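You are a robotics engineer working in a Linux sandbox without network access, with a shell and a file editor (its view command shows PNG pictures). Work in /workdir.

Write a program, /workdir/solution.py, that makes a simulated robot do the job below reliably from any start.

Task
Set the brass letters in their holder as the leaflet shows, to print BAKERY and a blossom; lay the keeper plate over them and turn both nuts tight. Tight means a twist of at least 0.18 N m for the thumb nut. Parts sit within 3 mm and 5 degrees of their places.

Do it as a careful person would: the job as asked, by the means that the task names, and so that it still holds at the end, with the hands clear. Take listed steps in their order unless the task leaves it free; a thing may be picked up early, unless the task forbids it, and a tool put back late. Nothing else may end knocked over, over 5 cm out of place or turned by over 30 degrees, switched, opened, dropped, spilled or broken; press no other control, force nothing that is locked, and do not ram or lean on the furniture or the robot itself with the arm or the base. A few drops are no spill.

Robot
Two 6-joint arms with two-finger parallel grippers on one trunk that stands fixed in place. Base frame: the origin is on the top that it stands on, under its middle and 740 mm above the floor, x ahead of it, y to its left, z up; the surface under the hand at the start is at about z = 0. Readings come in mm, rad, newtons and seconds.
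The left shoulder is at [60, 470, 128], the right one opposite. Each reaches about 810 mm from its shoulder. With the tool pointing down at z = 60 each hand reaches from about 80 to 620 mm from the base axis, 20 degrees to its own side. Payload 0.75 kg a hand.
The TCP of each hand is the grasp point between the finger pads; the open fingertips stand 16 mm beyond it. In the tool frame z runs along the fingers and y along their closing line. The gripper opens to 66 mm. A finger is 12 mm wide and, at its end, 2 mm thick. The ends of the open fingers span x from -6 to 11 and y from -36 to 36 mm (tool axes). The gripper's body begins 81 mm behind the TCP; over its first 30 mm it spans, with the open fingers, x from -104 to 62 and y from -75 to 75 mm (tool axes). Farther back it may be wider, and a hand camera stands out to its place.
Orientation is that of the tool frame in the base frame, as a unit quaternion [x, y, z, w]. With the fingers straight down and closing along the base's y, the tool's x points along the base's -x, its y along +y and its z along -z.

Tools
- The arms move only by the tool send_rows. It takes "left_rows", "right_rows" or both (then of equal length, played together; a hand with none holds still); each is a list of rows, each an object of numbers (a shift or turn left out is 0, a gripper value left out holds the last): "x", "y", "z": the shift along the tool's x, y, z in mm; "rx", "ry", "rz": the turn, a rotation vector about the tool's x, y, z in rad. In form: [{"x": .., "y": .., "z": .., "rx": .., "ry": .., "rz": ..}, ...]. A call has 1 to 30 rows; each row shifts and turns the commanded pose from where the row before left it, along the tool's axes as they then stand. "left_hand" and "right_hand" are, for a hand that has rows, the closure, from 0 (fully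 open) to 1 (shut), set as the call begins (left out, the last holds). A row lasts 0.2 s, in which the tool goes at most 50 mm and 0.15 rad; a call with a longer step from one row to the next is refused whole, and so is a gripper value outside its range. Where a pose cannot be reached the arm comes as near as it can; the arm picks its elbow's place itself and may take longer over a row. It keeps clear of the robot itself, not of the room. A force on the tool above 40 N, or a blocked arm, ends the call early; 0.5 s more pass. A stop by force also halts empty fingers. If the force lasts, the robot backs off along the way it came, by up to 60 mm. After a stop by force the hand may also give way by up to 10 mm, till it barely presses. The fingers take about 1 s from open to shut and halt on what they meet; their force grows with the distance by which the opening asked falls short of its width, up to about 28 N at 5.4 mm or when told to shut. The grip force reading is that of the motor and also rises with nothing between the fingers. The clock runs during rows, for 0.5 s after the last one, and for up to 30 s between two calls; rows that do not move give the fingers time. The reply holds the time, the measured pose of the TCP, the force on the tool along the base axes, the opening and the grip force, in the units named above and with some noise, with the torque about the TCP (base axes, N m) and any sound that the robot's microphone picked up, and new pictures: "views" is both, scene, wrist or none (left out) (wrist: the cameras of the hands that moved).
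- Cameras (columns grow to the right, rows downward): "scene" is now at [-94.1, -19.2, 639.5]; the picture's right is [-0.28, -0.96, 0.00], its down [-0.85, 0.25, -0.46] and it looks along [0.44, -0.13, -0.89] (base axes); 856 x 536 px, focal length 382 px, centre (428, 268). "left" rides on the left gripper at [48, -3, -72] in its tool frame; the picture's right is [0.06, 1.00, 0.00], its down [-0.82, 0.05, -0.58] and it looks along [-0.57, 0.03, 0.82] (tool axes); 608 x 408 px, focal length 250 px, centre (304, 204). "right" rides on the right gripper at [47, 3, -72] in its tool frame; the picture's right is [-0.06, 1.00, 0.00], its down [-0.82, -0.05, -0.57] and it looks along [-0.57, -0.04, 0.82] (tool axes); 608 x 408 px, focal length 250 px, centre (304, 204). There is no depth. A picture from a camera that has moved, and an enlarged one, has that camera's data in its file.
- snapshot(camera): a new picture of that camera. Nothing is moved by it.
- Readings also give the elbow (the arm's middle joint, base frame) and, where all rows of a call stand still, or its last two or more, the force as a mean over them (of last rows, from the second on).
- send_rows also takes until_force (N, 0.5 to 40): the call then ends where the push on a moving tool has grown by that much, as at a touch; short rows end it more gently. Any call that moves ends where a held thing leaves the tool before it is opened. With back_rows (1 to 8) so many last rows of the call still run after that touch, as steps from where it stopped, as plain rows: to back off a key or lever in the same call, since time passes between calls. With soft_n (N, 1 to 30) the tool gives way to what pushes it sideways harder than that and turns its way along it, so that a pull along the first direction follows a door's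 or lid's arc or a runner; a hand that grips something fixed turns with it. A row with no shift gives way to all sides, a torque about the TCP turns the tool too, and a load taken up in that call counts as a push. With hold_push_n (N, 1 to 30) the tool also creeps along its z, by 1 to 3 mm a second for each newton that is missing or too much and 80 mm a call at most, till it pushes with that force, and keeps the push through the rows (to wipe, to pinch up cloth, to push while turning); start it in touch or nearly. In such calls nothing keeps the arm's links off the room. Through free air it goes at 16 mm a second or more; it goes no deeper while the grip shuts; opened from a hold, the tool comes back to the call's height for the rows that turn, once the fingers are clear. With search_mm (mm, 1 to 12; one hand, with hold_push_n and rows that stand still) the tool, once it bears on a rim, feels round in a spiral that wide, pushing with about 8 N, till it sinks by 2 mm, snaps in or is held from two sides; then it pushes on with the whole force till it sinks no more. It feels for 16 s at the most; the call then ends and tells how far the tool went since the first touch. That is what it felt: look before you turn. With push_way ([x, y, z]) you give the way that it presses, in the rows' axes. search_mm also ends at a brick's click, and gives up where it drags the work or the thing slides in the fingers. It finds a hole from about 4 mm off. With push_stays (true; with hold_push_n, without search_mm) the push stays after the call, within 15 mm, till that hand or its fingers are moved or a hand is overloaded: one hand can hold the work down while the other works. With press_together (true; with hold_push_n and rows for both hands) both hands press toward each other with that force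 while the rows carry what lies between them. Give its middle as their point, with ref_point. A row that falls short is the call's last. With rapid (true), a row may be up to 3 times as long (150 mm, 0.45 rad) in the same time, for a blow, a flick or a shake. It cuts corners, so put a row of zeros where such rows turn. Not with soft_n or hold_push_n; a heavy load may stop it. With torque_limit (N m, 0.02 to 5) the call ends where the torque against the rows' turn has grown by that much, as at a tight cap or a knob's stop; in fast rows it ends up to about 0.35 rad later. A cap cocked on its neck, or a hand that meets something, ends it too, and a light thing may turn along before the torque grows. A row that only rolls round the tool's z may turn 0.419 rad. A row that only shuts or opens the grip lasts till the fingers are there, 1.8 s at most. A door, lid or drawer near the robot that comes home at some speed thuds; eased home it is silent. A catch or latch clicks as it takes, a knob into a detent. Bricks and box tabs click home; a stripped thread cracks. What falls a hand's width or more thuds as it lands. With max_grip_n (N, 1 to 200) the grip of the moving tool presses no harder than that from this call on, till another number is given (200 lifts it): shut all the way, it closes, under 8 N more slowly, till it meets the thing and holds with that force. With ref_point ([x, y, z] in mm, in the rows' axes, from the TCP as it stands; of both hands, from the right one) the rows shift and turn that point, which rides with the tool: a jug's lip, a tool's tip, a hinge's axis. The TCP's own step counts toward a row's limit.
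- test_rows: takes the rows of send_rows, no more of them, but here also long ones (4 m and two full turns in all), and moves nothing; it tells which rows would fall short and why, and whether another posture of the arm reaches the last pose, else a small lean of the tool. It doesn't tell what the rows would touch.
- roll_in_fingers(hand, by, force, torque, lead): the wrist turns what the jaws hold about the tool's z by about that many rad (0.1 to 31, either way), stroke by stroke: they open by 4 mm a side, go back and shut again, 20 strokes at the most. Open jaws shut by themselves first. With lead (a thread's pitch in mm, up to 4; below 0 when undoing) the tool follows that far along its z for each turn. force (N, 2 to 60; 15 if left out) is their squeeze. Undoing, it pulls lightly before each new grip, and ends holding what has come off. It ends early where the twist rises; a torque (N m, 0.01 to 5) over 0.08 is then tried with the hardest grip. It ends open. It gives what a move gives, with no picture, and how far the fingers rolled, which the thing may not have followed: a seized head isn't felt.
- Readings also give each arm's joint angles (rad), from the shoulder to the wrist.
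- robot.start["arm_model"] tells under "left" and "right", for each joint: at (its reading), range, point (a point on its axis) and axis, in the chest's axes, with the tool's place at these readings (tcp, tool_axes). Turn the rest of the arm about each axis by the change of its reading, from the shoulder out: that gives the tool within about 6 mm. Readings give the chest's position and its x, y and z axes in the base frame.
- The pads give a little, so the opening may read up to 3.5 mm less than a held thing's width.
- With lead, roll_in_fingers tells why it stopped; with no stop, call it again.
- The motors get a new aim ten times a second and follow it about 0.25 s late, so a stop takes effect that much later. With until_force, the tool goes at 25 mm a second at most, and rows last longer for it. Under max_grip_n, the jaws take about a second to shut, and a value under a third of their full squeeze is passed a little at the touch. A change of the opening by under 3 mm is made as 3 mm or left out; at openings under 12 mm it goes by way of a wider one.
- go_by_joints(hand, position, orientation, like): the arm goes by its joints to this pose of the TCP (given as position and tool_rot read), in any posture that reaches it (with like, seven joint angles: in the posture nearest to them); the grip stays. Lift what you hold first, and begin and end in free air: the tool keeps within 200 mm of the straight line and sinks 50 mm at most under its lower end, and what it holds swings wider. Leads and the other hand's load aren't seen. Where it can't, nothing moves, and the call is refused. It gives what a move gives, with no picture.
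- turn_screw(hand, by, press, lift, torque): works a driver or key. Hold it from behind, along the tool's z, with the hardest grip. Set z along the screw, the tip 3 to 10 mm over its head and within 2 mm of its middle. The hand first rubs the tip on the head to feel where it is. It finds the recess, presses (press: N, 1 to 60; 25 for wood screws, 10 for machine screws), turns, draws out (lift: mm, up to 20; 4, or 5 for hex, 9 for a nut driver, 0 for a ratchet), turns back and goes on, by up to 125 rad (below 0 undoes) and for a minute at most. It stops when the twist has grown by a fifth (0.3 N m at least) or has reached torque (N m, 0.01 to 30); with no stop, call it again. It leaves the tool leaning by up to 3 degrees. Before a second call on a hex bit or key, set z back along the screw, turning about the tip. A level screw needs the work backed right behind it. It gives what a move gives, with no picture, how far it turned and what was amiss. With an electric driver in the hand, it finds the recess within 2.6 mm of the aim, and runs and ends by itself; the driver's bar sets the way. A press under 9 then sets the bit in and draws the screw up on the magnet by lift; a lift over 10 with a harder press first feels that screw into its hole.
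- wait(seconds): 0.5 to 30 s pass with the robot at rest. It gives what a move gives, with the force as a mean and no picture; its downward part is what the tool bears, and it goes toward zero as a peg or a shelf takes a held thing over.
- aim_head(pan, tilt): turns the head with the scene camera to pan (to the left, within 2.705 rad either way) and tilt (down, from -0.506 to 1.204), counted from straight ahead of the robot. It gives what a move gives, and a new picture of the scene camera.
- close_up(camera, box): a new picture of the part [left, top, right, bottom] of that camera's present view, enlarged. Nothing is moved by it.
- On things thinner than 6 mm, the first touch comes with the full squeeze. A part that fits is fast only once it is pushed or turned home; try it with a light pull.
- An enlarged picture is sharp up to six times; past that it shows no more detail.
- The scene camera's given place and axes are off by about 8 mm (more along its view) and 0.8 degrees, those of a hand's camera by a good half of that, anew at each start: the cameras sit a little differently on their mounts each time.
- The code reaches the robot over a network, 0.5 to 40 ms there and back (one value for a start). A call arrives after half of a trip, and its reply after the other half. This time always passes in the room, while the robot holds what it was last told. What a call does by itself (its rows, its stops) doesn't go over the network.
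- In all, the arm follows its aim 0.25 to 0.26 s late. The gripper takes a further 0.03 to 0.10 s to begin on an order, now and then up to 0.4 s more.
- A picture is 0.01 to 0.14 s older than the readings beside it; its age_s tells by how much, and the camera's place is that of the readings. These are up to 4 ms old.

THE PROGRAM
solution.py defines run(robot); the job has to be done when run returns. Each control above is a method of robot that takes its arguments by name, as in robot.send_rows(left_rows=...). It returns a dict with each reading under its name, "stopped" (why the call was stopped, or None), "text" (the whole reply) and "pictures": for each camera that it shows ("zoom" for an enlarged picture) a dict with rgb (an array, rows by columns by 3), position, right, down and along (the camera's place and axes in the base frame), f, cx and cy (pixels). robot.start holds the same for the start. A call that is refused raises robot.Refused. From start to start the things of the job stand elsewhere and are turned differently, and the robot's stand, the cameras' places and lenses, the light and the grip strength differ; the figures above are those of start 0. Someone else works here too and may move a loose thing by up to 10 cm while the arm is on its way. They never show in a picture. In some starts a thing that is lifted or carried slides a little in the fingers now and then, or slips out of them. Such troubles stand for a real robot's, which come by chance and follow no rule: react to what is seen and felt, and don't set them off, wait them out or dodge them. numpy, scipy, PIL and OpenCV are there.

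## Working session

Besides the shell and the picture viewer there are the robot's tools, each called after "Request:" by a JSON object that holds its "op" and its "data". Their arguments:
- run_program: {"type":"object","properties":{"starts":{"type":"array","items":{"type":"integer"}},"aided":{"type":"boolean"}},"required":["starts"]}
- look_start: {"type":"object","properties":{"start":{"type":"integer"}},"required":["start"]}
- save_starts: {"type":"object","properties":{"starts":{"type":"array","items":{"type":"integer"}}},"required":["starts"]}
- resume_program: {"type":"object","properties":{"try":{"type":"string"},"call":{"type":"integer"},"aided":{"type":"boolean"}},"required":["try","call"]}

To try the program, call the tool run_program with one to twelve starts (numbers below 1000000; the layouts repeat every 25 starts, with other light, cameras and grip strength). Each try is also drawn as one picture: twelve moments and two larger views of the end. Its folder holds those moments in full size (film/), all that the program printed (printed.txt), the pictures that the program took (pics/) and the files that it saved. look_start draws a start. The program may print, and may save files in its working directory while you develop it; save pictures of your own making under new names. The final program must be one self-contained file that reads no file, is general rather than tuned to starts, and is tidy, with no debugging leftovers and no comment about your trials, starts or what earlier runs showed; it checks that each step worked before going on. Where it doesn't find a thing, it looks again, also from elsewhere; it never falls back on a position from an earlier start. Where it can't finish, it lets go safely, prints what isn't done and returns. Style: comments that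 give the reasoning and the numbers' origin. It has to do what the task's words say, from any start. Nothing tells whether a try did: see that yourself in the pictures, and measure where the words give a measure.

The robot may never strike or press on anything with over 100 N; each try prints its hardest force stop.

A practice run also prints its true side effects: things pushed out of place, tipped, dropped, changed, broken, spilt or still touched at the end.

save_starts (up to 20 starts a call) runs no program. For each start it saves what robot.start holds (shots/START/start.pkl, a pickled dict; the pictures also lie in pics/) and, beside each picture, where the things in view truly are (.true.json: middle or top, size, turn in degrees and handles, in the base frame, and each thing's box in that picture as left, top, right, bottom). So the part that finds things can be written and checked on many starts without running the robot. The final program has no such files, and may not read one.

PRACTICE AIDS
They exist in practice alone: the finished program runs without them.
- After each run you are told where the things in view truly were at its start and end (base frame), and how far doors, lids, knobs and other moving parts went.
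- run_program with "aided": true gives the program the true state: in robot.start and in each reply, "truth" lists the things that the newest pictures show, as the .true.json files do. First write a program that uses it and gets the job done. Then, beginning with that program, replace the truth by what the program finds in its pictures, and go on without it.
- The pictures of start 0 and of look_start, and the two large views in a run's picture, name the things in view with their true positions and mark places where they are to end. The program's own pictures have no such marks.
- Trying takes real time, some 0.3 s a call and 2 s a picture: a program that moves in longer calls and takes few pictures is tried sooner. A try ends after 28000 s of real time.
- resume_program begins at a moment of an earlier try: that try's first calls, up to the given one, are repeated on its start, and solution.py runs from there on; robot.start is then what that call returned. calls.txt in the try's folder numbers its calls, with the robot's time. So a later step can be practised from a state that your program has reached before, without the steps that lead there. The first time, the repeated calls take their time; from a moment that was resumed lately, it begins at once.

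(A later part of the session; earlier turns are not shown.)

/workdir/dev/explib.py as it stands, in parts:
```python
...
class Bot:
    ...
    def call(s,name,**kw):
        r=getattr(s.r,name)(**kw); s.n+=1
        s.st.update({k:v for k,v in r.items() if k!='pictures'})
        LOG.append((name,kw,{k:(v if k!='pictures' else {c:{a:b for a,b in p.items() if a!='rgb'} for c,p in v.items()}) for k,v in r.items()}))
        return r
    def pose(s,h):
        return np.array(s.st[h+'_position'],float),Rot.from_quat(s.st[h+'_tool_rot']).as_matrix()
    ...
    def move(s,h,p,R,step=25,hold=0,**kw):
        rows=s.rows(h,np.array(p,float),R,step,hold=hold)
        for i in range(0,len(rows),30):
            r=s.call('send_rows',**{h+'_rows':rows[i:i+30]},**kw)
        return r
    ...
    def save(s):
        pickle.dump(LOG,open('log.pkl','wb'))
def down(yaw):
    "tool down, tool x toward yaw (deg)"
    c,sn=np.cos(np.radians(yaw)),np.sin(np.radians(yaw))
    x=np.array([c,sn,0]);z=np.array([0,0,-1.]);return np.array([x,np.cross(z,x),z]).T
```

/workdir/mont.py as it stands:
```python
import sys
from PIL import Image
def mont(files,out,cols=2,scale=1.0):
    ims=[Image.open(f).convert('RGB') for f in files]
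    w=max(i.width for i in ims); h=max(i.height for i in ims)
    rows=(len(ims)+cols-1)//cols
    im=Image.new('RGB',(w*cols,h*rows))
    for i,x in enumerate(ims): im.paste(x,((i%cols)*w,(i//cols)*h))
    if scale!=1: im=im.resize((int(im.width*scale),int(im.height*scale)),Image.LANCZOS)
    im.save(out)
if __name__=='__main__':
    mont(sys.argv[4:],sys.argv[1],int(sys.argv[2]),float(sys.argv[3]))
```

```bash
cd /workdir; head -c 11000 runs/005_start10/printed.txt | cut -c1-150; python3 mont.py pics/m.png 2 1 runs/005_start10/pics/00[1-9]*.png; ls runs/005_start10/pics/*.png
```

```text
t: 3.2
left_position: [301.0, 398.2, 219.9]
left_tool_rot: [-0.001, 1.0, -0.007, 0.002]
left_ft_force: [3.5, -2.1, 1.8]
left_torque: [-0.01, -0.09, 0.11]
left_gripper_width: 65.9
left_finger_force: 0.2
left_joint angles: [0.279, -0.36, 0.0, 1.963, 0.014, 1.531, 0.281]
left_elbow: [12.1, 484.0, 430.0]
right_position: [343.4, -238.8, 261.2]
right_tool_rot: [-0.001, 1.0, -0.006, -0.007]
right_ft_force: [2.0, 1.0, 1.0]
right_torque: [-0.05, 0.06, -0.01]
right_gripper_width: 65.9
right_finger_force: 0.1
right_joint angles: [0.684, 0.04, 0.0, 1.412, 0.0, 1.707, 0.681]
right_elbow: [115.0, -425.0, 425.0]
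left joints allow a turn about the tool's z of: [3.316, -2.793]
chest position: [-0.3, -0.2, 127.9]
chest axes: [[1.0, 0.0, 0.0], [0.0, 1.0, 0.0], [0.0, 0.0, 1.0]]
head pan, tilt: [-0.161, 1.19]
['stopped', 'text', 't', 'left_position', 'left_tool_rot', 'left_ft_force', 'left_torque', 'left_gripper_width', 'left_finger_force', 'left_joint angl
[160, -110, 150] [ 2.4 -0.8  3.5] [ 0.24 -0.73 -0.65] 6.1 [0.9, 0.8, 3.0]
[160, -110, 150] [ 1.1 -0.3 -0.8] [-0.24 -0.08 -0.08] 6.8 [0.3, -1.7, -0.1]
[160, -110, 150] [ 0.2  0.  -1.2] [-0.24 -0.08  0.32] 7.6 [0.6, 1.9, 1.4]
[160, -110, 110] [-2.3  1.7  3.4] [0.49 0.16 0.32] 8.5 [0.4, 0.7, 2.4]
[160, -110, 110] [-0.9  0.6 -0.5] [ 0.   -0.16  0.49] 9.2 [-0.1, 0.9, 3.0]
[160, -110, 110] [-1.  -0.1 -1.5] [-0.08 -0.08  0.4 ] 10.0 [0.0, 0.9, 1.5]
[160, -110, 80] [-1.1 -0.5  1.3] [ 0.   -0.16 -0.08] 10.9 [-0.1, 1.0, 1.7]
[160, -110, 80] [ 0.4 -0.1 -0.9] [-0.08  0.4  -0.4 ] 11.6 [-0.8, 1.3, 2.6]
[160, -110, 80] [ 1.5 -0.7 -1.9] [-0.24  0.08 -0.32] 12.4 [-0.2, -1.8, 1.2]
t: 12.4
left_position: [299.8, 398.5, 219.1]
left_tool_rot: [0.0, 1.0, -0.007, 0.0]
left_ft_force: [2.2, -1.6, 1.5]
left_torque: [0.02, -0.06, 0.04]
left_gripper_width: 65.9
left_finger_force: 0.0
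left_joint angles: [0.279, -0.361, 0.0, 1.969, 0.014, 1.531, 0.278]
left_elbow: [12.1, 484.0, 430.0]
right_position: [161.5, -110.7, 78.1]
right_tool_rot: [-0.705, 0.709, -0.001, -0.002]
right_ft_force: [-0.2, -1.8, 1.2]
right_torque: [0.05, 0.01, 0.03]
right_gripper_width: 65.9
right_finger_force: 0.1
right_joint angles: [1.295, 0.161, 0.0, 1.881, 0.0, 1.103, -0.272]
right_elbow: [88.9, -367.2, 414.9]
right joints allow a turn about the tool's z of: [3.316, -2.793]
chest position: [-0.3, -0.2, 127.9]
chest axes: [[1.0, 0.0, 0.0], [0.0, 1.0, 0.0], [0.0, 0.0, 1.0]]
head pan, tilt: [-0.161, 1.19]
[ 1.5 -1.  -2.1] [-0.24  0.08 -0.32] 14.9 [0.4, -0.1, 0.5]
x 1 [ 1.5 -1.  -2.2] [-0.24  0.08 -0.32] 15.7 [0.9, -0.2, 0.7] [1.295, 0.162, 0.0, 1.883, 0.0, 1.103, -0.271]
x 1 [ 1.4 -1.2 -2.4] [-0.24  0.08 -0.32] 16.4 [-0.1, 2.7, 1.7] [1.295, 0.162, 0.0, 1.883, 0.0, 1.103, -0.271]
x 1 [ 1.2 -1.4 -2.2] [-0.24  0.08 -0.32] 17.1 [0.8, 1.9, 1.6] [1.295, 0.162, 0.0, 1.883, 0.0, 1.103, -0.271]
x 1 [ 1.1 -2.3 -3.4] [-0.57  0.08 -0.32] 17.9 [1.3, 4.5, 0.4] [1.295, 0.162, 0.0, 1.887, 0.0, 1.103, -0.271]
x 1 [ 0.6 -3.8 -4.9] [-0.73  0.24 -0.32] 18.6 [0.4, 4.6, 0.9] [1.295, 0.162, 0.0, 1.894, 0.0, 1.1, -0.271]
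x 1 [ 0.6 -4.  -5. ] [-0.73  0.24 -0.32] 19.4 [1.9, 3.9, 1.1] [1.295, 0.162, 0.0, 1.894, 0.0, 1.1, -0.271]
x -1 [ 0.5 -4.3 -5.1] [-0.81  0.16 -0.32] 20.1 [1.0, 2.3, 0.4] [1.295, 0.162, 0.0, 1.894, 0.0, 1.1, -0.271]
x -1 [ 0.6 -4.2 -5. ] [-0.81  0.16 -0.32] 20.8 [0.9, 1.7, 0.4] [1.295, 0.162, 0.0, 1.894, 0.0, 1.1, -0.271]
x -1 [ 0.6 -4.2 -5. ] [-0.81  0.16 -0.32] 21.6 [0.5, -0.4, -0.4] [1.295, 0.162, 0.0, 1.894, 0.0, 1.1, -0.271]
x -1 [ 0.6 -4.2 -5. ] [-0.81  0.16 -0.32] 22.3 [0.8, -0.4, -1.0] [1.295, 0.162, 0.0, 1.894, 0.0, 1.1, -0.271]
x -1 [ 0.7 -4.1 -4.9] [-0.81  0.16 -0.32] 23.0 [-1.1, -2.3, -0.8] [1.295, 0.162, 0.0, 1.894, 0.0, 1.1, -0.271]
x -1 [ 0.5 -4.7 -4.7] [-0.89  0.24 -0.32] 23.8 [-0.5, -4.8, -2.2] [1.295, 0.162, 0.0, 1.894, 0.0, 1.105, -0.271]
x -1 [ 0.6 -4.5 -4.6] [-0.89  0.24 -0.32] 24.5 [-1.7, -4.5, 0.1] [1.295, 0.162, 0.0, 1.892, 0.0, 1.105, -0.271]
x -1 [ 0.8 -3.8 -3.9] [-0.81  0.16 -0.32] 25.2 [-1.1, -4.5, 0.3] [1.295, 0.162, 0.0, 1.888, 0.0, 1.107, -0.271]
x -1 [ 0.8 -3.8 -4.5] [-0.89  0.24 -0.4 ] 25.9 [-0.9, -5.5, -0.6] [1.295, 0.164, 0.0, 1.888, 0.0, 1.107, -0.271]
x -1 [ 1.4 -2.4 -4.2] [-0.81  0.16 -0.4 ] 26.7 [-1.0, -5.6, -0.6] [1.295, 0.168, 0.0, 1.883, 0.0, 1.107, -0.269]
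x -1 [ 1.7 -0.7 -3.8] [-0.81  0.16 -0.4 ] 27.4 [-1.4, -5.9, -0.3] [1.295, 0.171, 0.0, 1.876, 0.0, 1.108, -0.269]
x -1 [ 1.7 -0.5 -3.8] [-0.81  0.16 -0.4 ] 28.1 [-1.1, -6.0, 0.5] [1.295, 0.171, 0.0, 1.876, 0.0, 1.108, -0.269]
x 1 [ 1.7 -0.4 -3.7] [-0.81  0.16 -0.4 ] 28.9 [-0.8, -4.9, 0.6] [1.295, 0.171, 0.0, 1.876, 0.0, 1.108, -0.269]
x 1 [ 1.7  0.  -4. ] [-0.73  0.24 -0.4 ] 29.6 [0.8, 0.5, 0.3] [1.295, 0.171, 0.0, 1.874, 0.0, 1.108, -0.269]
x 1 [ 1.7  0.  -4. ] [-0.73  0.24 -0.4 ] 30.3 [-0.2, 0.3, 0.7] [1.295, 0.171, 0.0, 1.874, 0.0, 1.107, -0.269]
x 1 [ 1.7  0.1 -4. ] [-0.65  0.16 -0.4 ] 31.1 [1.1, 0.6, 1.3] [1.295, 0.171, 0.0, 1.876, 0.0, 1.107, -0.269]
x 1 [ 1.7  0.2 -4.1] [-0.57  0.08 -0.4 ] 31.8 [1.1, 2.3, 1.5] [1.295, 0.171, 0.0, 1.876, 0.0, 1.105, -0.269]
x 1 [ 1.7  0.1 -4.1] [-0.65  0.16 -0.4 ] 32.5 [0.7, 3.4, 0.4] [1.295, 0.171, 0.0, 1.876, 0.0, 1.105, -0.269]
y 1 [ 1.7  0.1 -4.2] [-0.57  0.08 -0.4 ] 33.3 [1.5, 2.6, 0.8] [1.295, 0.171, 0.0, 1.876, 0.0, 1.105, -0.269]
y 1 [ 1.7  0.  -4.3] [-0.57  0.08 -0.4 ] 34.0 [1.8, 3.0, 0.6] [1.295, 0.171, 0.0, 1.876, 0.0, 1.105, -0.269]
y 1 [ 1.5 -0.7 -4.8] [-0.73  0.24 -0.49] 34.7 [2.1, 4.3, 0.4] [1.295, 0.171, 0.0, 1.878, 0.0, 1.105, -0.267]
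y 1 [ 1.4 -0.8 -4.9] [-0.73  0.24 -0.49] 35.5 [3.0, 4.1, 0.0] [1.297, 0.171, 0.0, 1.88, 0.0, 1.105, -0.267]
y 1 [ 0.1 -0.4 -4.8] [-0.73  0.24 -0.49] 36.2 [2.2, 5.0, 0.7] [1.3, 0.171, 0.0, 1.88, 0.0, 1.105, -0.264]
y 1 [-0.1 -0.4 -4.9] [-0.73  0.24 -0.49] 36.9 [0.9, 4.4, -0.6] [1.3, 0.171, 0.0, 1.88, 0.0, 1.105, -0.262]
y -1 [-0.2 -0.5 -4.9] [-0.73  0.24 -0.49] 37.7 [2.2, 4.1, 0.5] [1.3, 0.171, 0.0, 1.88, 0.0, 1.105, -0.262]
y -1 [-0.3 -0.5 -5. ] [-0.73  0.24 -0.49] 38.4 [1.8, 5.0, -0.4] [1.3, 0.171, 0.0, 1.881, 0.0, 1.103, -0.262]
y -1 [-0.3 -0.6 -5. ] [-0.81  0.16 -0.49] 39.1 [1.0, 4.5, 0.1] [1.3, 0.171, 0.0, 1.881, 0.0, 1.103, -0.262]
y -1 [-0.4 -0.9 -5.1] [-0.81  0.16 -0.49] 39.9 [0.0, 1.0, -1.2] [1.3, 0.171, 0.0, 1.881, 0.0, 1.105, -0.262]
y -1 [-0.4 -0.9 -5. ] [-0.81  0.16 -0.49] 40.6 [0.4, 1.6, -0.5] [1.3, 0.171, 0.0, 1.881, 0.0, 1.105, -0.262]
y -1 [-0.4 -1.1 -5.1] [-0.81  0.16 -0.49] 41.3 [0.1, 2.3, -0.5] [1.3, 0.171, 0.0, 1.881, 0.0, 1.105, -0.264]
y -1 [-0.2 -1.1 -5.1] [-0.81  0.16 -0.32] 42.1 [-0.7, 1.0, -1.2] [1.3, 0.171, 0.0, 1.881, 0.0, 1.105, -0.265]
y -1 [ 0.  -1.2 -5.1] [-0.81  0.16 -0.32] 42.8 [-0.7, 2.2, -1.4] [1.299, 0.171, 0.0, 1.881, 0.0, 1.105, -0.265]
y -1 [ 1.3 -1.7 -5. ] [-0.81  0.16 -0.4 ] 43.5 [0.2, 1.2, -0.5] [1.295, 0.171, 0.0, 1.881, 0.0, 1.105, -0.269]
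y -1 [ 1.6 -1.8 -4.9] [-0.81  0.16 -0.4 ] 44.3 [0.5, 1.8, -0.4] [1.295, 0.169, 0.0, 1.881, 0.0, 1.105, -0.271]
y -1 [ 1.8 -2.  -4.9] [-0.89  0.24 -0.4 ] 45.0 [-0.8, -0.3, -1.2] [1.295, 0.169, 0.0, 1.881, 0.0, 1.107, -0.271]
y -1 [ 3.1 -2.2 -4.9] [-0.89  0.24 -0.4 ] 45.7 [-1.3, -0.5, -0.9] [1.29, 0.169, 0.0, 1.881, 0.0, 1.107, -0.274]
y 1 [ 3.1 -2.1 -4.9] [-0.81  0.16 -0.4 ] 46.5 [-1.5, 0.7, 0.5] [1.29, 0.169, 0.0, 1.881, 0.0, 1.107, -0.274]
y 1 [ 3.2 -2.1 -4.9] [-0.81  0.16 -0.4 ] 47.2 [-0.6, -0.2, 0.0] [1.29, 0.169, 0.0, 1.881, 0.0, 1.107, -0.274]
y 1 [ 3.2 -2.1 -4.9] [-0.81  0.16 -0.4 ] 47.9 [-0.5, 0.0, 0.0] [1.29, 0.169, 0.0, 1.881, -0.002, 1.107, -0.274]
y 1 [ 3.2 -2.1 -4.9] [-0.81  0.16 -0.4 ] 48.7 [0.4, -0.4, -0.1] [1.29, 0.169, 0.0, 1.881, -0.002, 1.107, -0.274]
y 1 [ 3.2 -2.1 -4.9] [-0.81  0.16 -0.4 ] 49.4 [0.0, 0.2, -1.4] [1.29, 0.169, 0.0, 1.881, -0.002, 1.107, -0.272]
y 1 [ 3.2 -2.1 -4.9] [-0.81  0.16 -0.4 ] 50.1 [0.5, 1.0, 0.1] [1.29, 0.169, 0.0, 1.881, -0.002, 1.107, -0.272]
z 1 [ 3.1 -1.6 -4.8] [-0.73  0.08 -0.49] 50.9 [1.0, 0.7, 0.6] [1.292, 0.169, 0.0, 1.881, -0.002, 1.103, -0.271]
z 1 [ 3.  -1.6 -4.8] [-0.73  0.08 -0.49] 51.6 [1.2, 1.3, 0.8] [1.292, 0.169, 0.0, 1.881, -0.002, 1.103, -0.271]
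z 1 [ 3.2 -0.7 -5. ] [-0.49  0.16 -0.49] 52.3 [1.3, 0.8, 1.7] [1.292, 0.169, 0.0, 1.881, -0.002, 1.1, -0.271]
z 1 [ 3.1 -0.8 -5.1] [-0.49  0.16 -0.49] 53.1 [0.6, 1.0, 0.6] [1.292, 0.169, 0.0, 1.881, -0.002, 1.1, -0.271]
z 1 [ 3.3 -0.2 -5.1] [-0.32 -0.   -0.49] 53.8 [0.5, 2.9, 1.3] [1.292, 0.169, 0.0, 1.883, -0.002, 1.094, -0.271]
z 1 [ 3.2 -0.3 -5.2] [-0.32 -0.   -0.49] 54.5 [-0.3, 2.1, 1.7] [1.292, 0.169, 0.0, 1.883, -0.002, 1.094, -0.271]
z -1 [ 3.2 -0.5 -5.4] [-0.24  0.08 -0.49] 55.3 [1.4, 2.0, 1.7] [1.292, 0.169, 0.0, 1.883, -0.002, 1.094, -0.271]
z -1 [ 3.1 -0.6 -5.5] [-0.24  0.08 -0.49] 56.0 [1.3, 1.4, 1.4] [1.292, 0.169, 0.0, 1.883, -0.002, 1.094, -0.271]
z -1 [ 2.9 -1.  -5.3] [-0.41  0.08 -0.49] 56.7 [0.7, 1.1, -0.1] [1.292, 0.169, 0.0, 1.883, -0.002, 1.096, -0.271]
z -1 [ 2.8 -1.2 -5.4] [-0.49  0.16 -0.49] 57.5 [1.0, 0.6, 0.7] [1.292, 0.169, 0.0, 1.885, -0.002, 1.096, -0.271]
z -1 [ 2.7 -1.9 -5.7] [-0.73  0.08 -0.49] 58.2 [0.2, -1.1, -0.7] [1.292, 0.169, 0.0, 1.885, -0.002, 1.1, -0.271]
z -1 [ 2.7 -1.9 -5.7] [-0.73  0.08 -0.49] 58.9 [1.4, 1.2, 0.2] [1.292, 0.169, 0.0, 1.885, -0.002, 1.1, -0.271]
z -1 [ 2.5 -2.4 -5.6] [-0.81  0.16 -0.49] 59.7 [-0.3, 0.0, -1.3] [1.292, 0.169, 0.0, 1.885, -0.002, 1.103, -0.271]
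z -1 [ 2.4 -2.8 -5.5] [-0.97  0.16 -0.49] 60.4 [-0.3, 0.0, -1.3] [1.292, 0.169, 0.0, 1.885, -0.002, 1.107, -0.271]
z -1 [ 2.3 -3.7 -5.4] [-1.13  0.32 -0.49] 61.1 [0.1, -0.5, -1.7] [1.292, 0.169, 0.0, 1.883, -0.002, 1.11, -0.271]
z -1 [ 2.3 -3.6 -5.3] [-1.13  0.32 -0.49] 61.9 [-0.2, 1.5, -1.4] [1.292, 0.169, 0.0, 1.883, -0.002, 1.11, -0.271]
z -1 [ 2.2 -4.1 -5.1] [-1.3   0.32 -0.49] 62.6 [0.3, -0.5, -2.2] [1.292, 0.169, 0.0, 1.883, -0.002, 1.114, -0.271]
z -1 [ 1.8 -4.6 -5.1] [-1.38  0.41 -0.49] 63.3 [0.5, 0.4, -2.7] [1.292, 0.169, 0.0, 1.883, -0.002, 1.115, -0.271]
z 1 [ 1.8 -4.7 -4.9] [-1.54  0.41 -0.49] 64.1 [0.1, 0.2, -1.4] [1.293, 0.169, 0.0, 1.883, -0.002, 1.117, -0.271]
z 1 [ 1.8 -4.6 -4.8] [-1.38  0.41 -0.49] 64.8 [0.2, 1.1, -2.1] [1.293, 0.169, 0.0, 1.883, -0.002, 1.117, -0.271]
z 1 [ 1.9 -4.1 -4.7] [-1.3   0.32 -0.49] 65.5 [-0.3, 0.2, -1.1] [1.293, 0.169, 0.0, 1.883, -0.002, 1.115, -0.271]
z 1 [ 2.  -3.2 -4.6] [-1.22  0.24 -0.49] 66.3 [0.3, -0.6, -1.3] [1.293, 0.169, 0.0, 1.881, -0.002, 1.112, -0.271]
z 1 [ 2.2 -2.8 -4.5] [-0.97  0.16 -0.49] 67.0 [0.0, 1.0, -0.2] [1.293, 0.169, 0.0, 1.881, -0.002, 1.11, -0.271]
z 1 [ 2.3 -2.4 -4.4] [-0.89  0.24 -0.49] 67.7 [-0.9, -0.4, -0.3] [1.293, 0.169, 0.0, 1.881, -0.002, 1.107, -0.271]
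right hand would fall short: row 1 (row 1: the arm would meet the robot's body; short by 24.0 mm and 0.0 rad; no clear posture reaches the last pose f
right hand
runs/005_start10/pics/000_left.png
runs/005_start10/pics/000_right.png
runs/005_start10/pics/000_scene.png
runs/005_start10/pics/005_right.png
runs/005_start10/pics/008_right.png
runs/005_start10/pics/012_right.png
runs/005_start10/pics/013_scene.png
```

View /workdir/pics/m.png

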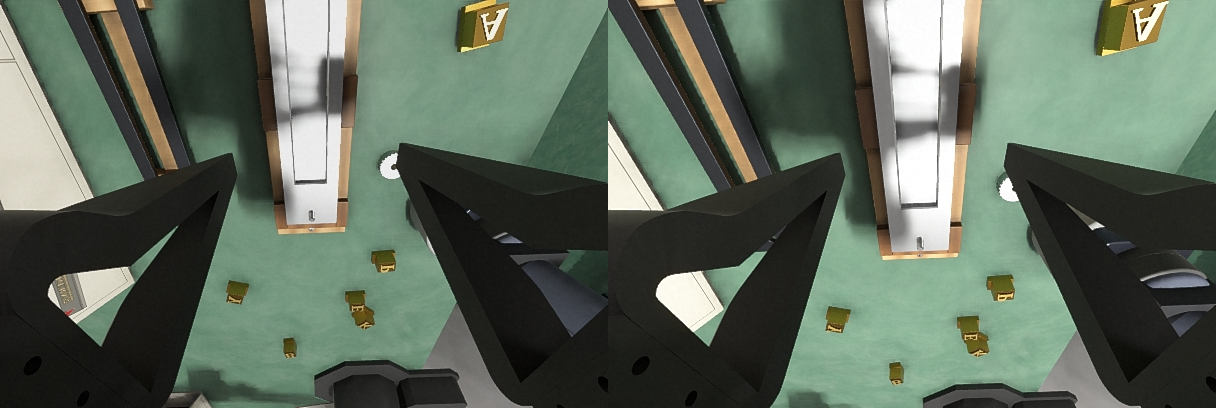

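```bash
cd /workdir; cat > dev/geo1.py <<'E'
import numpy as np, cv2, json
from PIL import Image
np.set_printoptions(precision=2,suppress=True,linewidth=200)
im=np.array(Image.open('runs/004_start5/holder.png'))
cam=json.load(open('runs/004_start5/pics/007_zoom.json')); print(cam)
src=np.float32([(98,292),(689,133),(735,252),(129,421)])
S=7
dst=np.float32([(-117.5,-26),(117.5,-26),(117.5,26),(-117.5,26)])
H=cv2.getPerspectiveTransform(src,dst)
print(cv2.perspectiveTransform(np.float32([[(229,284),(581,188),(606,260),(249,358)]]),H))
H2=cv2.getPerspectiveTransform(src,(dst+[140,45]).astype(np.float32)*6)
a=cv2.warpPerspective(im,H2,(280*6,90*6),flags=cv2.INTER_CUBIC)
im=np.array(Image.open('runs/004_start5/keeper.png'))
src=np.float32([(42,323),(619,140),(666,238),(79,432)])
dst=np.float32([(-117.5,-24),(117.5,-24),(117.5,24),(-117.5,24)])
H2=cv2.getPerspectiveTransform(src,(dst+[140,45]).astype(np.float32)*6)
b=cv2.warpPerspective(im,H2,(280*6,90*6),flags=cv2.INTER_CUBIC)
b=(255*(b/255.)**0.6).astype(np.uint8)
o=np.vstack([a,b]).copy()
for x in range(-140,141,10):
    cv2.line(o,((x+140)*6,530),((x+140)*6,550),(255,0,0),1); cv2.putText(o,str(x),((x+140)*6-12,565),0,0.4,(255,255,0))
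Image.fromarray(o).save('pics/m.png')
E
python3 dev/geo1.py
```

```text
{'position': [-102.7, -16.8, 632.4], 'right': [-0.2813, -0.9596, 0.0], 'down': [-0.8944, 0.2622, -0.3624], 'along': [0.3477, -0.1019, -0.932], 'f': 1753.6, 'cx': 333.8, 'cy': 238.0, 'age_s': 0.026}
[[[-69.8  -15.35]
  [ 69.57 -15.59]
  [ 69.32  15.3 ]
  [-69.8   14.99]]]
```

View /workdir/pics/m.png

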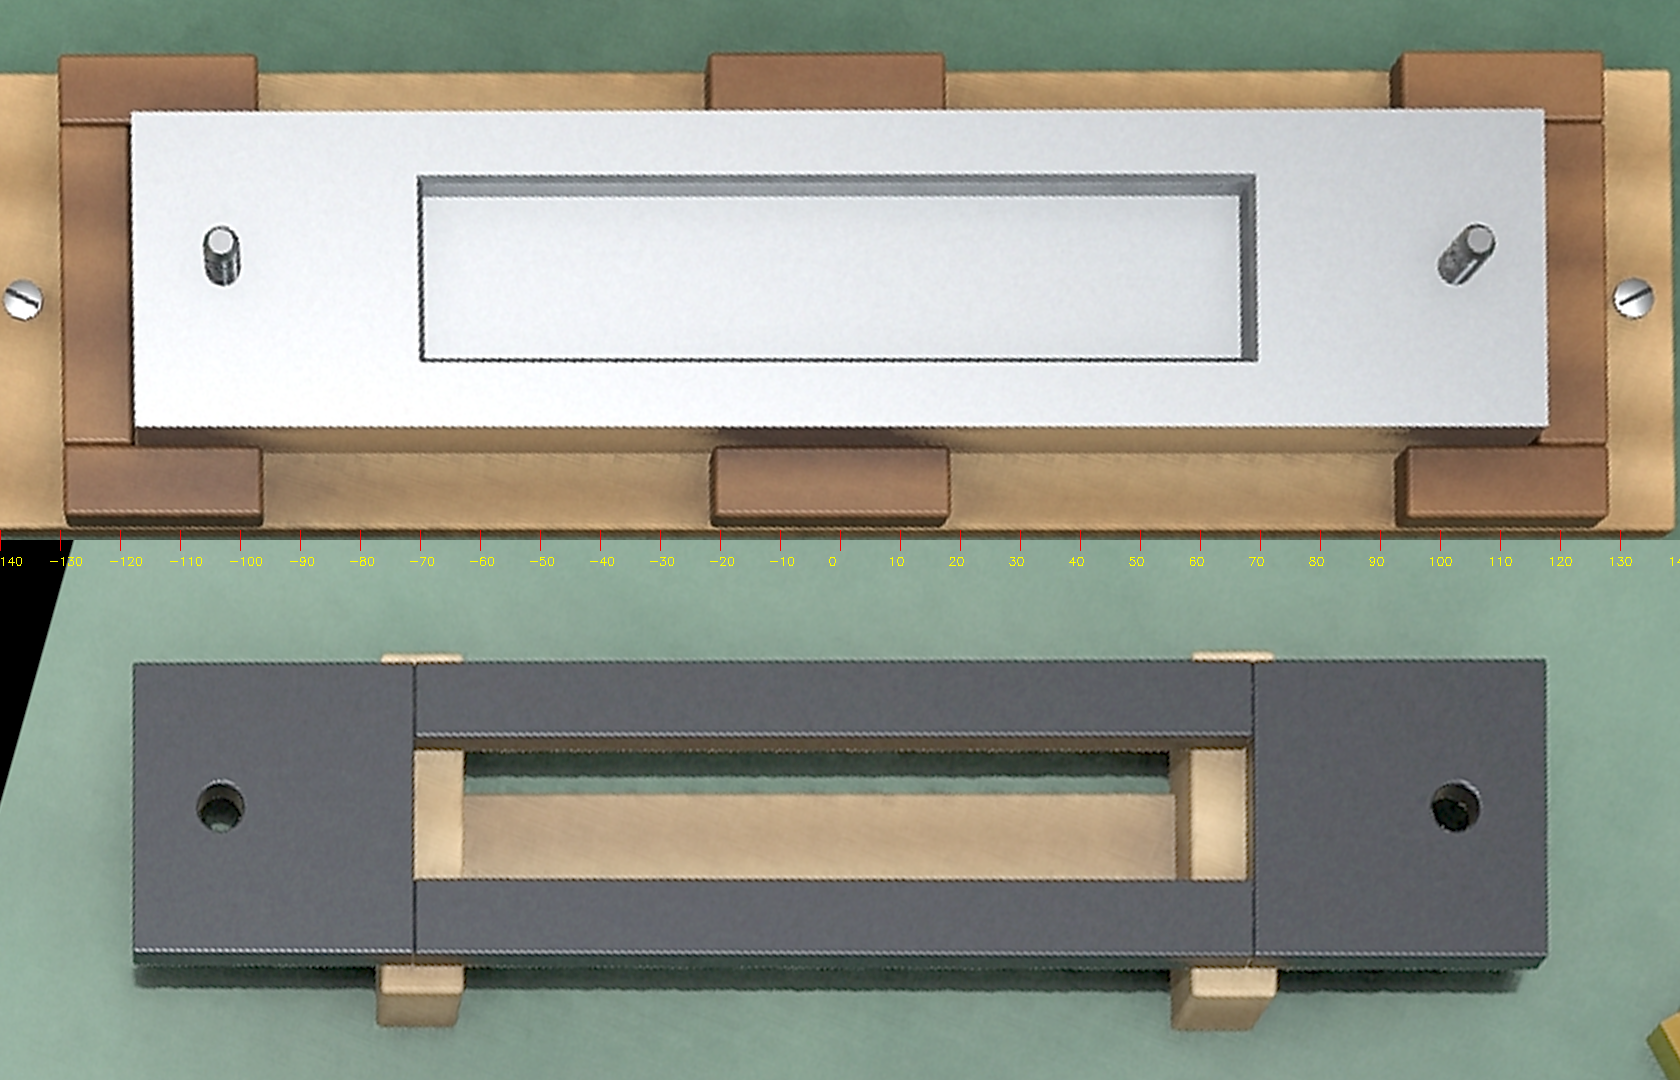

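View /workdir/runs/005_start10/film.png

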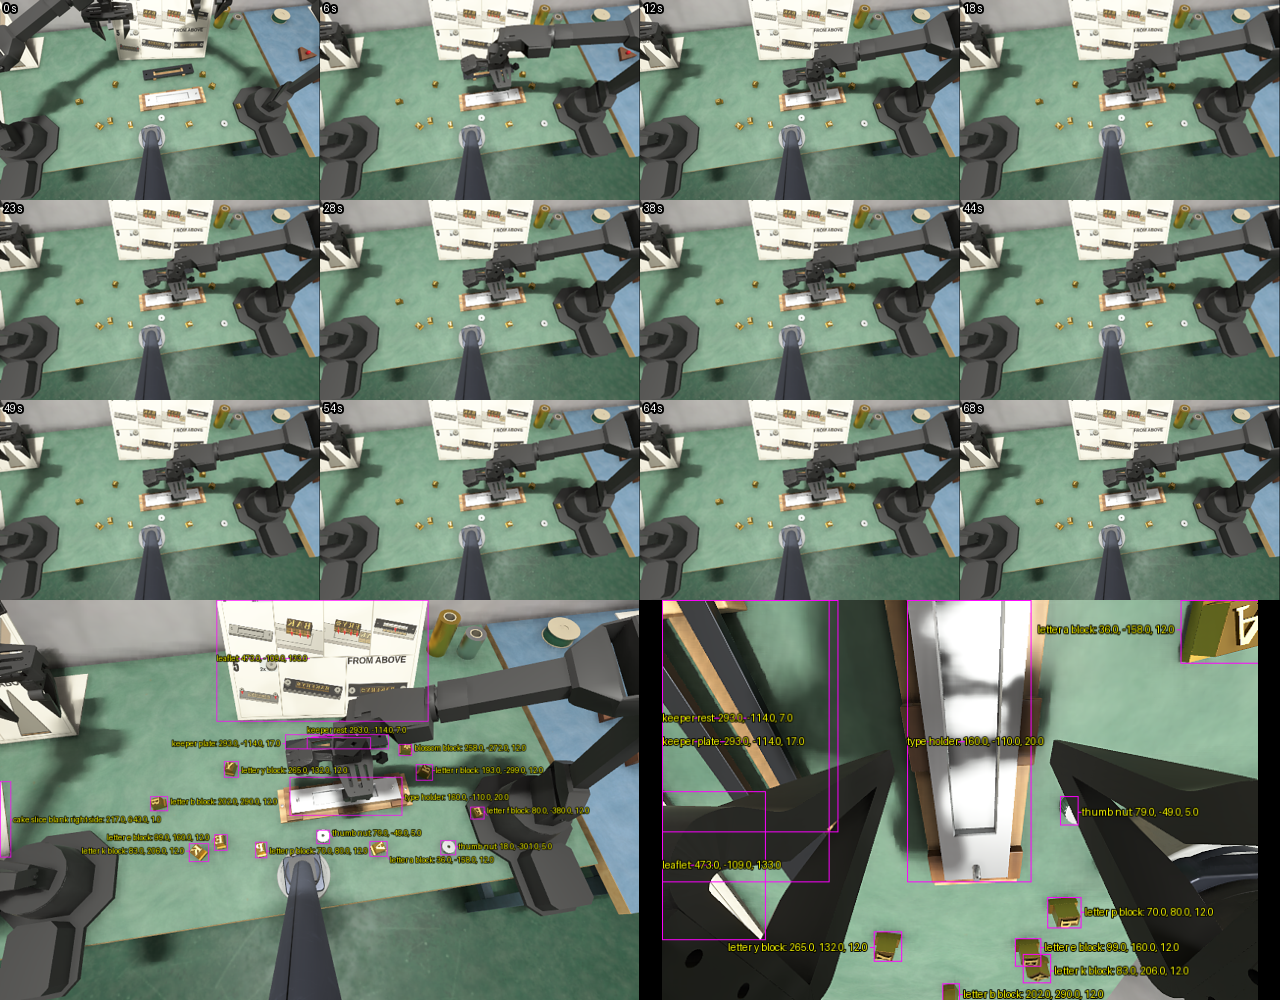

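```bash
cd /workdir; cat > dev/e2.py <<'E'
def chain(p0,R0,poses):
    out=[]
    for p,R in poses:
        d=R0.T@(p-p0); rv=Rot.from_matrix(R0.T@R).as_rotvec()
        out.append(dict(zip(('x','y','z','rx','ry','rz'),map(float,[*d,*rv])))); p0,R0=p,R
    return out
def run(robot):
    b=Bot(robot)
    r=b.move('left',[300,470,220],down(180))
    for k in range(2): r=b.move('right',[200,-250,150],down(-120))
    res=[]
    p0,R0=b.pose('right')
    for z in (30,):
      for phi in (-135,-90,-45,0,30):
        for psi in range(-280,50,15):
            u=np.array([np.cos(np.radians(phi)),np.sin(np.radians(phi)),0])
            poses=[(np.array([200,-250,150.]),down((-120+psi)/2)),(np.array([200,-250,150.]),down(psi)),(u*220+[0,0,z],down(psi))]
            if phi==-135: poses.insert(2,(np.array([0,-260,100.]),down(psi)))
            if phi>=0: poses.insert(2,(np.array([230,-100,100.]),down(psi)))
            n0=len(poses)
            poses+=[(u*r_+[0,0,z],down(psi)) for r_ in np.arange(180,50,-5.)]
            r=b.call('test_rows',right_rows=chain(p0,R0,poses))
            res.append((z,phi,psi,n0,r['text']))
    for x in res[::25]: print(x[:4],x[4][:600])
    pickle.dump(res,open('res.pkl','wb'))
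E
cat dev/explib.py dev/e2.py > solution.py
```

```text
(no output)
```

Request:
{"op": "run_program", "data": {"starts": [5]}}

```text
start 5: the program ran to its end; ended at 6 s after 113 calls; force stops 0; side effects: none; picture: runs/006_start5/film.png
truly, at the start (base frame, mm): letter b block middle [75.0, 175.0, 12.0], turned -163.0 degrees; letter a block middle [0.0, -235.0, 12.0], turned 19.0 degrees; letter k block middle [107.0, 62.0, 12.0], turned 84.0 degrees; letter e block middle [-27.0, 105.0, 12.0], turned -88.0 degrees; letter r block middle [193.0, -278.0, 12.0], turned 33.0 degrees; letter y block middle [172.0, 98.0, 12.0], turned 98.0 degrees; blossom block middle [188.0, -493.0, 12.0], turned -161.0 degrees; keeper plate middle [214.0, -118.0, 17.0], turned -86.0 degrees; thumb nut middle [96.0, 124.0, 5.0], turned 81.0 degrees; thumb nut middle [147.0, -338.0, 5.0], turned -3.0 degrees; leaflet middle [458.0, 700.0, 133.0], turned -90.0 degrees; gold foil reel middle [510.0, -440.0, 50.0], turned 90.0 degrees; silver foil reel middle [490.0, -520.0, 30.0], turned 90.0 degrees; leaflet middle [414.0, -66.0, 133.0], turned -80.0 degrees
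truly, at the end (base frame, mm): letter b block middle [75.0, 175.0, 12.0], turned -163.0 degrees; letter a block middle [0.0, -235.0, 12.0], turned 19.0 degrees; letter k block middle [107.0, 62.0, 12.0], turned 84.0 degrees; letter e block middle [-27.0, 105.0, 12.0], turned -88.0 degrees; letter r block middle [193.0, -278.0, 12.0], turned 33.0 degrees; letter y block middle [172.0, 98.0, 12.0], turned 98.0 degrees; blossom block middle [188.0, -493.0, 12.0], turned -161.0 degrees; keeper plate middle [214.0, -118.0, 17.0], turned -86.0 degrees; thumb nut middle [96.0, 124.0, 5.0], turned 81.0 degrees; thumb nut middle [147.0, -338.0, 5.0], turned -3.0 degrees; keeper rest middle [214.0, -118.0, 7.0], turned -86.0 degrees; type holder middle [110.0, -110.0, 20.0], turned -90.0 degrees; letter f block middle [30.0, -380.0, 12.0], turned -85.0 degrees; leaflet middle [414.0, -66.0, 133.0], turned -80.0 degrees; leaflet middle [458.0, 700.0, 133.0], turned -90.0 degrees; gold foil reel middle [510.0, -440.0, 50.0], turned 90.0 degrees
(30, -135, -280, 4) right hand would fall short: row 3, 4, 5, 6, 7, 8, 9, 10, 11, 12, 13, 14, 15, 16, 17, 18, 19, 20, 21, 22, 23, 24, 25, 26, 27, 28, 29, 30 (row 3: joint 6 at its end (1 is at the shoulder); short by 117.0 mm and 0.017 rad; no clear posture reaches the last pose from here)
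(30, -90, -235, 3) right hand would fall short: row 24, 25, 26, 27, 28, 29 (row 24: the arm would meet the robot's body; short by 7.0 mm and 0.0 rad; no clear posture reaches the last pose from here)
(30, -45, -190, 3) right hand would fall short: row 24, 25, 26, 27, 28, 29 (row 24: the arm would meet the robot's body; short by 5.0 mm and 0.0 rad; no clear posture reaches the last pose from here)
(30, 0, -145, 4) right hand would fall short: row 26, 27, 28, 29, 30 (row 26: the arm would meet the robot's body; short by 7.0 mm and 0.0 rad; no clear posture reaches the last pose from here)
(30, 30, -100, 4) right hand would fall short: row 23, 24, 25, 26, 27, 28, 29, 30 (row 23: the arm would meet the robot's body; short by 4.0 mm and 0.0 rad; no clear posture reaches the last pose from here)
```

```bash
cd /workdir; cat > dev/an2.py <<'E'
import pickle,re,numpy as np
res=pickle.load(open('runs/006_start5/res.pkl','rb'))
last=None
for z,phi,psi,n0,t in res:
    m=re.search(r'\(row (\d+): ([^;]*); short by ([\d.]+)',t)
    if phi!=last: print('\nphi',phi,end=': '); last=phi
    if not m: print(f'{psi}:ok',end=' '); continue
    k=int(m[1]); r=180-5*(k-n0-1)+float(m[3])
    rel=(phi+180-psi+180)%360-180
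    print(f'{rel}:'+(f'{r:.0f}' if 'body' in m[2] and k>n0 else m[2][:7]+str(k)),end=' ')
E
python3 dev/an2.py
```

```text
phi -135: -35:joint 63 -50:joint 63 -65:joint 64 -80:joint 64 -95:105 -110:108 -125:100 -140:87 -155:95 -170:146 175:148 160:146 145:114 130:98 115:105 100:107 85:105 70:106 55:101 40:88 25:81 10:86 
phi -90: 10:joint 63 -5:joint 63 -20:83 -35:87 -50:99 -65:107 -80:107 -95:107 -110:107 -125:102 -140:89 -155:76 -170:127 175:136 160:134 145:108 130:99 115:106 100:106 85:106 70:108 55:103 
phi -45: 55:joint 64 40:92 25:78 10:75 -5:80 -20:77 -35:85 -50:98 -65:105 -80:106 -95:106 -110:107 -125:102 -140:90 -155:76 -170:118 175:123 160:121 145:86 130:96 115:105 100:107 
phi 0: 100:joint 68 85:103 70:105 55:101 40:90 25:77 10:73 -5:76 -20:73 -35:82 -50:95 -65:103 -80:104 -95:103 -110:104 -125:100 -140:88 -155:85 -170:117 175:118 160:108 145:81 
phi 30: 130:joint 64 115:101 100:103 85:101 70:103 55:100 40:88 25:74 10:75 -5:76 -20:72 -35:81 -50:94 -65:102 -80:103 -95:102 -110:103 -125:99 -140:87 -155:100 -170:119 175:120 
```

```bash
cd /workdir; cat > dev/e3.py <<'E'
from PIL import Image
import cv2
def proj(c,P):
    d=np.array(P)-c['position']; return np.array([c['cx']+c['f']*d@c['right']/(d@c['along']),c['cy']+c['f']*d@c['down']/(d@c['along'])])
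def run(robot):
    b=Bot(robot)
    T={}
    for t in robot.start['truth']: T.setdefault(t['name'],[]).append(t)
    pics={}
    def zoom(h,name,uv,w):
        hh=w*408/608
        u=np.clip(uv[0],w/2,608-w/2); v=np.clip(uv[1],hh/2,408-hh/2)
        r=b.call('close_up',camera=h,box=[u-w/2,v-hh/2,u+w/2,v+hh/2]); pics[name]=r['pictures']['zoom']; pics[name]['tool']=b.pose(h)
    def look(h,name,P,yaw,off,z,w=150,find=True):
        R=down(yaw); p=np.array([P[0],P[1],z])-R[:,0]*off
        b.move(h,[p[0],p[1],max(z,90)],R); b.move(h,p,R); r=b.move(h,p,R,views='wrist')
        c=r['pictures'][h]; pics[name+'_full']=c; c['tool']=b.pose(h)
        uv=proj(c,P)
        if find:
            im=c['rgb'].astype(int); m=((im[...,0]-im[...,2]>35)&(im[...,0]>im[...,1]*0.85)).astype(np.uint8)
            n,l,st,ce=cv2.connectedComponentsWithStats(cv2.morphologyEx(m,cv2.MORPH_CLOSE,np.ones((5,5))))
            k=min([i for i in range(1,n) if st[i,4]>300],key=lambda i:np.linalg.norm(ce[i]-uv),default=None)
            if k: uv=ce[k]
        zoom(h,name,uv,w)
    def blk(h,n,yaw):
        t=T[n][0]; P=np.array(t['centre']); P[2]=18
        key=n.replace('letter ','').replace(' block','')
        look(h,key,P,yaw,36,62)
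    b.move('left',[250,330,150],down(130))
    blk('left','letter b block',100); blk('left','letter k block',135-45);blk('left','letter e block',93); blk('left','letter y block',160)
    look('left','y2',np.array(T['letter y block'][0]['centre']),160,-10,62)
    look('left','y3',np.array(T['letter y block'][0]['centre']),160-90,-10,62)
    b.move('left',[100,200,100],down(90)); 
    look('left','p',np.array([70,80,18.]),180,36,62)
    b.move('left',[300,400,200],down(150))
    for k,cl in enumerate((0,0.55,1)):
        r=b.call('send_rows',left_rows=[{'x':0}]*6,left_hand=cl,views='wrist'); pics[f'lf{k}_full']=r['pictures']['left']; print(r['left_gripper_width'],r['left_finger_force'])
        zoom('left',f'lf{k}',(304,160),(220,130,100)[k])
    blk('right','blossom block',-104); blk('right','letter r block',-129); blk('right','letter a block',-79+180-180)
    look('right','nut',np.array([18,-301,10.]),-90,30,55,find=False)
    look('right','nut2',np.array([18,-301,10.]),-90,-15,55,find=False)
    b.move('right',[200,-300,90],down(-170))
    look('right','f',np.array([80,-380,18.]),-170,36,62)
    b.move('right',[200,-300,90],down(-90))
    look('right','pend',np.array([160,-41,18.]),-90,-5,62,find=False)
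    look('right','stud',np.array([160,-7.5,26.]),-90,-5,65,find=False,w=120)
    look('right','pend2',np.array([160,-179,18.]),-90,30,62,find=False)
    look('right','pside',np.array([160,-170,18.]),-180,-10,62,find=False,w=200)
    look('right','stud2',np.array([160,-212,24.]),-180,-30,62,find=False,w=180)
    for k,cl in enumerate((0,0.55,1)):
        r=b.call('send_rows',right_rows=[{'x':0}]*6,right_hand=cl,views='wrist'); pics[f'rf{k}_full']=r['pictures']['right']; print(r['right_gripper_width'],r['right_finger_force'])
        zoom('right',f'rf{k}',(304,160),(220,130,100)[k])
    for k,v in pics.items(): Image.fromarray(v['rgb']).save('z_'+k+'.png')
    pickle.dump(pics,open('pics.pkl','wb'))
E
cat dev/explib.py dev/e3.py > solution.py
```

```text
(no output)
```

Request:
{"op": "run_program", "data": {"starts": [10], "aided": true}}

```text
start 10: the program ran to its end; ended at 90 s after 89 calls; force stops 0; side effects: none; picture: runs/007_start10/film.png
truly, at the start (base frame, mm): letter b block middle [202.0, 290.0, 12.0], turned 10.0 degrees; letter a block middle [36.0, -158.0, 12.0], turned 11.0 degrees; letter k block middle [83.0, 206.0, 12.0], turned -45.0 degrees; letter e block middle [99.0, 160.0, 12.0], turned -87.0 degrees; letter r block middle [193.0, -299.0, 12.0], turned 141.0 degrees; letter y block middle [265.0, 132.0, 12.0], turned -110.0 degrees; blossom block middle [258.0, -272.0, 12.0], turned -14.0 degrees; keeper plate middle [293.0, -114.0, 17.0], turned -89.0 degrees; thumb nut middle [79.0, -49.0, 5.0], turned 31.0 degrees; thumb nut middle [18.0, -301.0, 5.0], turned -155.0 degrees; leaflet middle [473.0, -109.0, 133.0], turned -96.0 degrees; keeper rest middle [293.0, -114.0, 7.0], turned -89.0 degrees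; type holder middle [160.0, -110.0, 20.0], turned -90.0 degrees; letter p block middle [70.0, 80.0, 12.0], turned -86.0 degrees; gold foil reel middle [560.0, -440.0, 50.0], turned 90.0 degrees; letter f block middle [80.0, -380.0, 12.0], turned -85.0 degrees
truly, at the end (base frame, mm): letter b block middle [202.0, 290.0, 12.0], turned 10.0 degrees; letter a block middle [36.0, -158.0, 12.0], turned 11.0 degrees; letter k block middle [83.0, 206.0, 12.0], turned -45.0 degrees; letter e block middle [99.0, 160.0, 12.0], turned -87.0 degrees; letter y block middle [322.0, 210.0, 12.0], turned -109.0 degrees; keeper plate middle [293.0, -114.0, 17.0], turned -89.0 degrees; thumb nut middle [79.0, -49.0, 5.0], turned 31.0 degrees; thumb nut middle [18.0, -301.0, 5.0], turned -155.0 degrees; type holder middle [160.0, -110.0, 20.0], turned -90.0 degrees; letter f block middle [80.0, -380.0, 12.0], turned -85.0 degrees; keeper rest middle [293.0, -114.0, 7.0], turned -89.0 degrees; letter p block middle [70.0, 80.0, 12.0], turned -86.0 degrees; cake slice blank right side middle [217.0, 643.0, 1.0], turned to -0.0 degrees (shut 90.0, open 0.0); cake slice blank right ear middle [109.0, 610.0, 1.0], turned to -0.0 degrees (shut 107.0, open 0.0); leaflet middle [473.0, -109.0, 133.0], turned -96.0 degrees; leaflet middle [508.0, 700.0, 133.0], turned -90.0 degrees
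truly, parts that move: cake slice blank right side turns from 90 (shut) to 0 (open) degrees: -0 at the start, -0 to -0 on the way, -0 at the end; cake slice blank right ear turns from 107 (shut) to 0 (open) degrees: -0 at the start, -0 to -0 on the way, -0 at the end
65.9 0.0
30.1 0.1
0.0 23.8
65.9 0.0
30.1 0.0
0.0 23.4
```

```bash
cd /workdir/runs/007_start10; python3 ../../mont.py ../../pics/m.png 3 1 z_b.png z_a.png z_k.png z_e.png z_r.png z_y.png z_blossom.png z_p.png z_f.png;  python3 ../../mont.py ../../pics/m2.png 3 1 z_nut.png z_nut2.png z_pend.png z_stud.png z_pend2.png z_pside.png z_stud2.png z_rf0.png z_rf1.png
```

```text
(no output)
```

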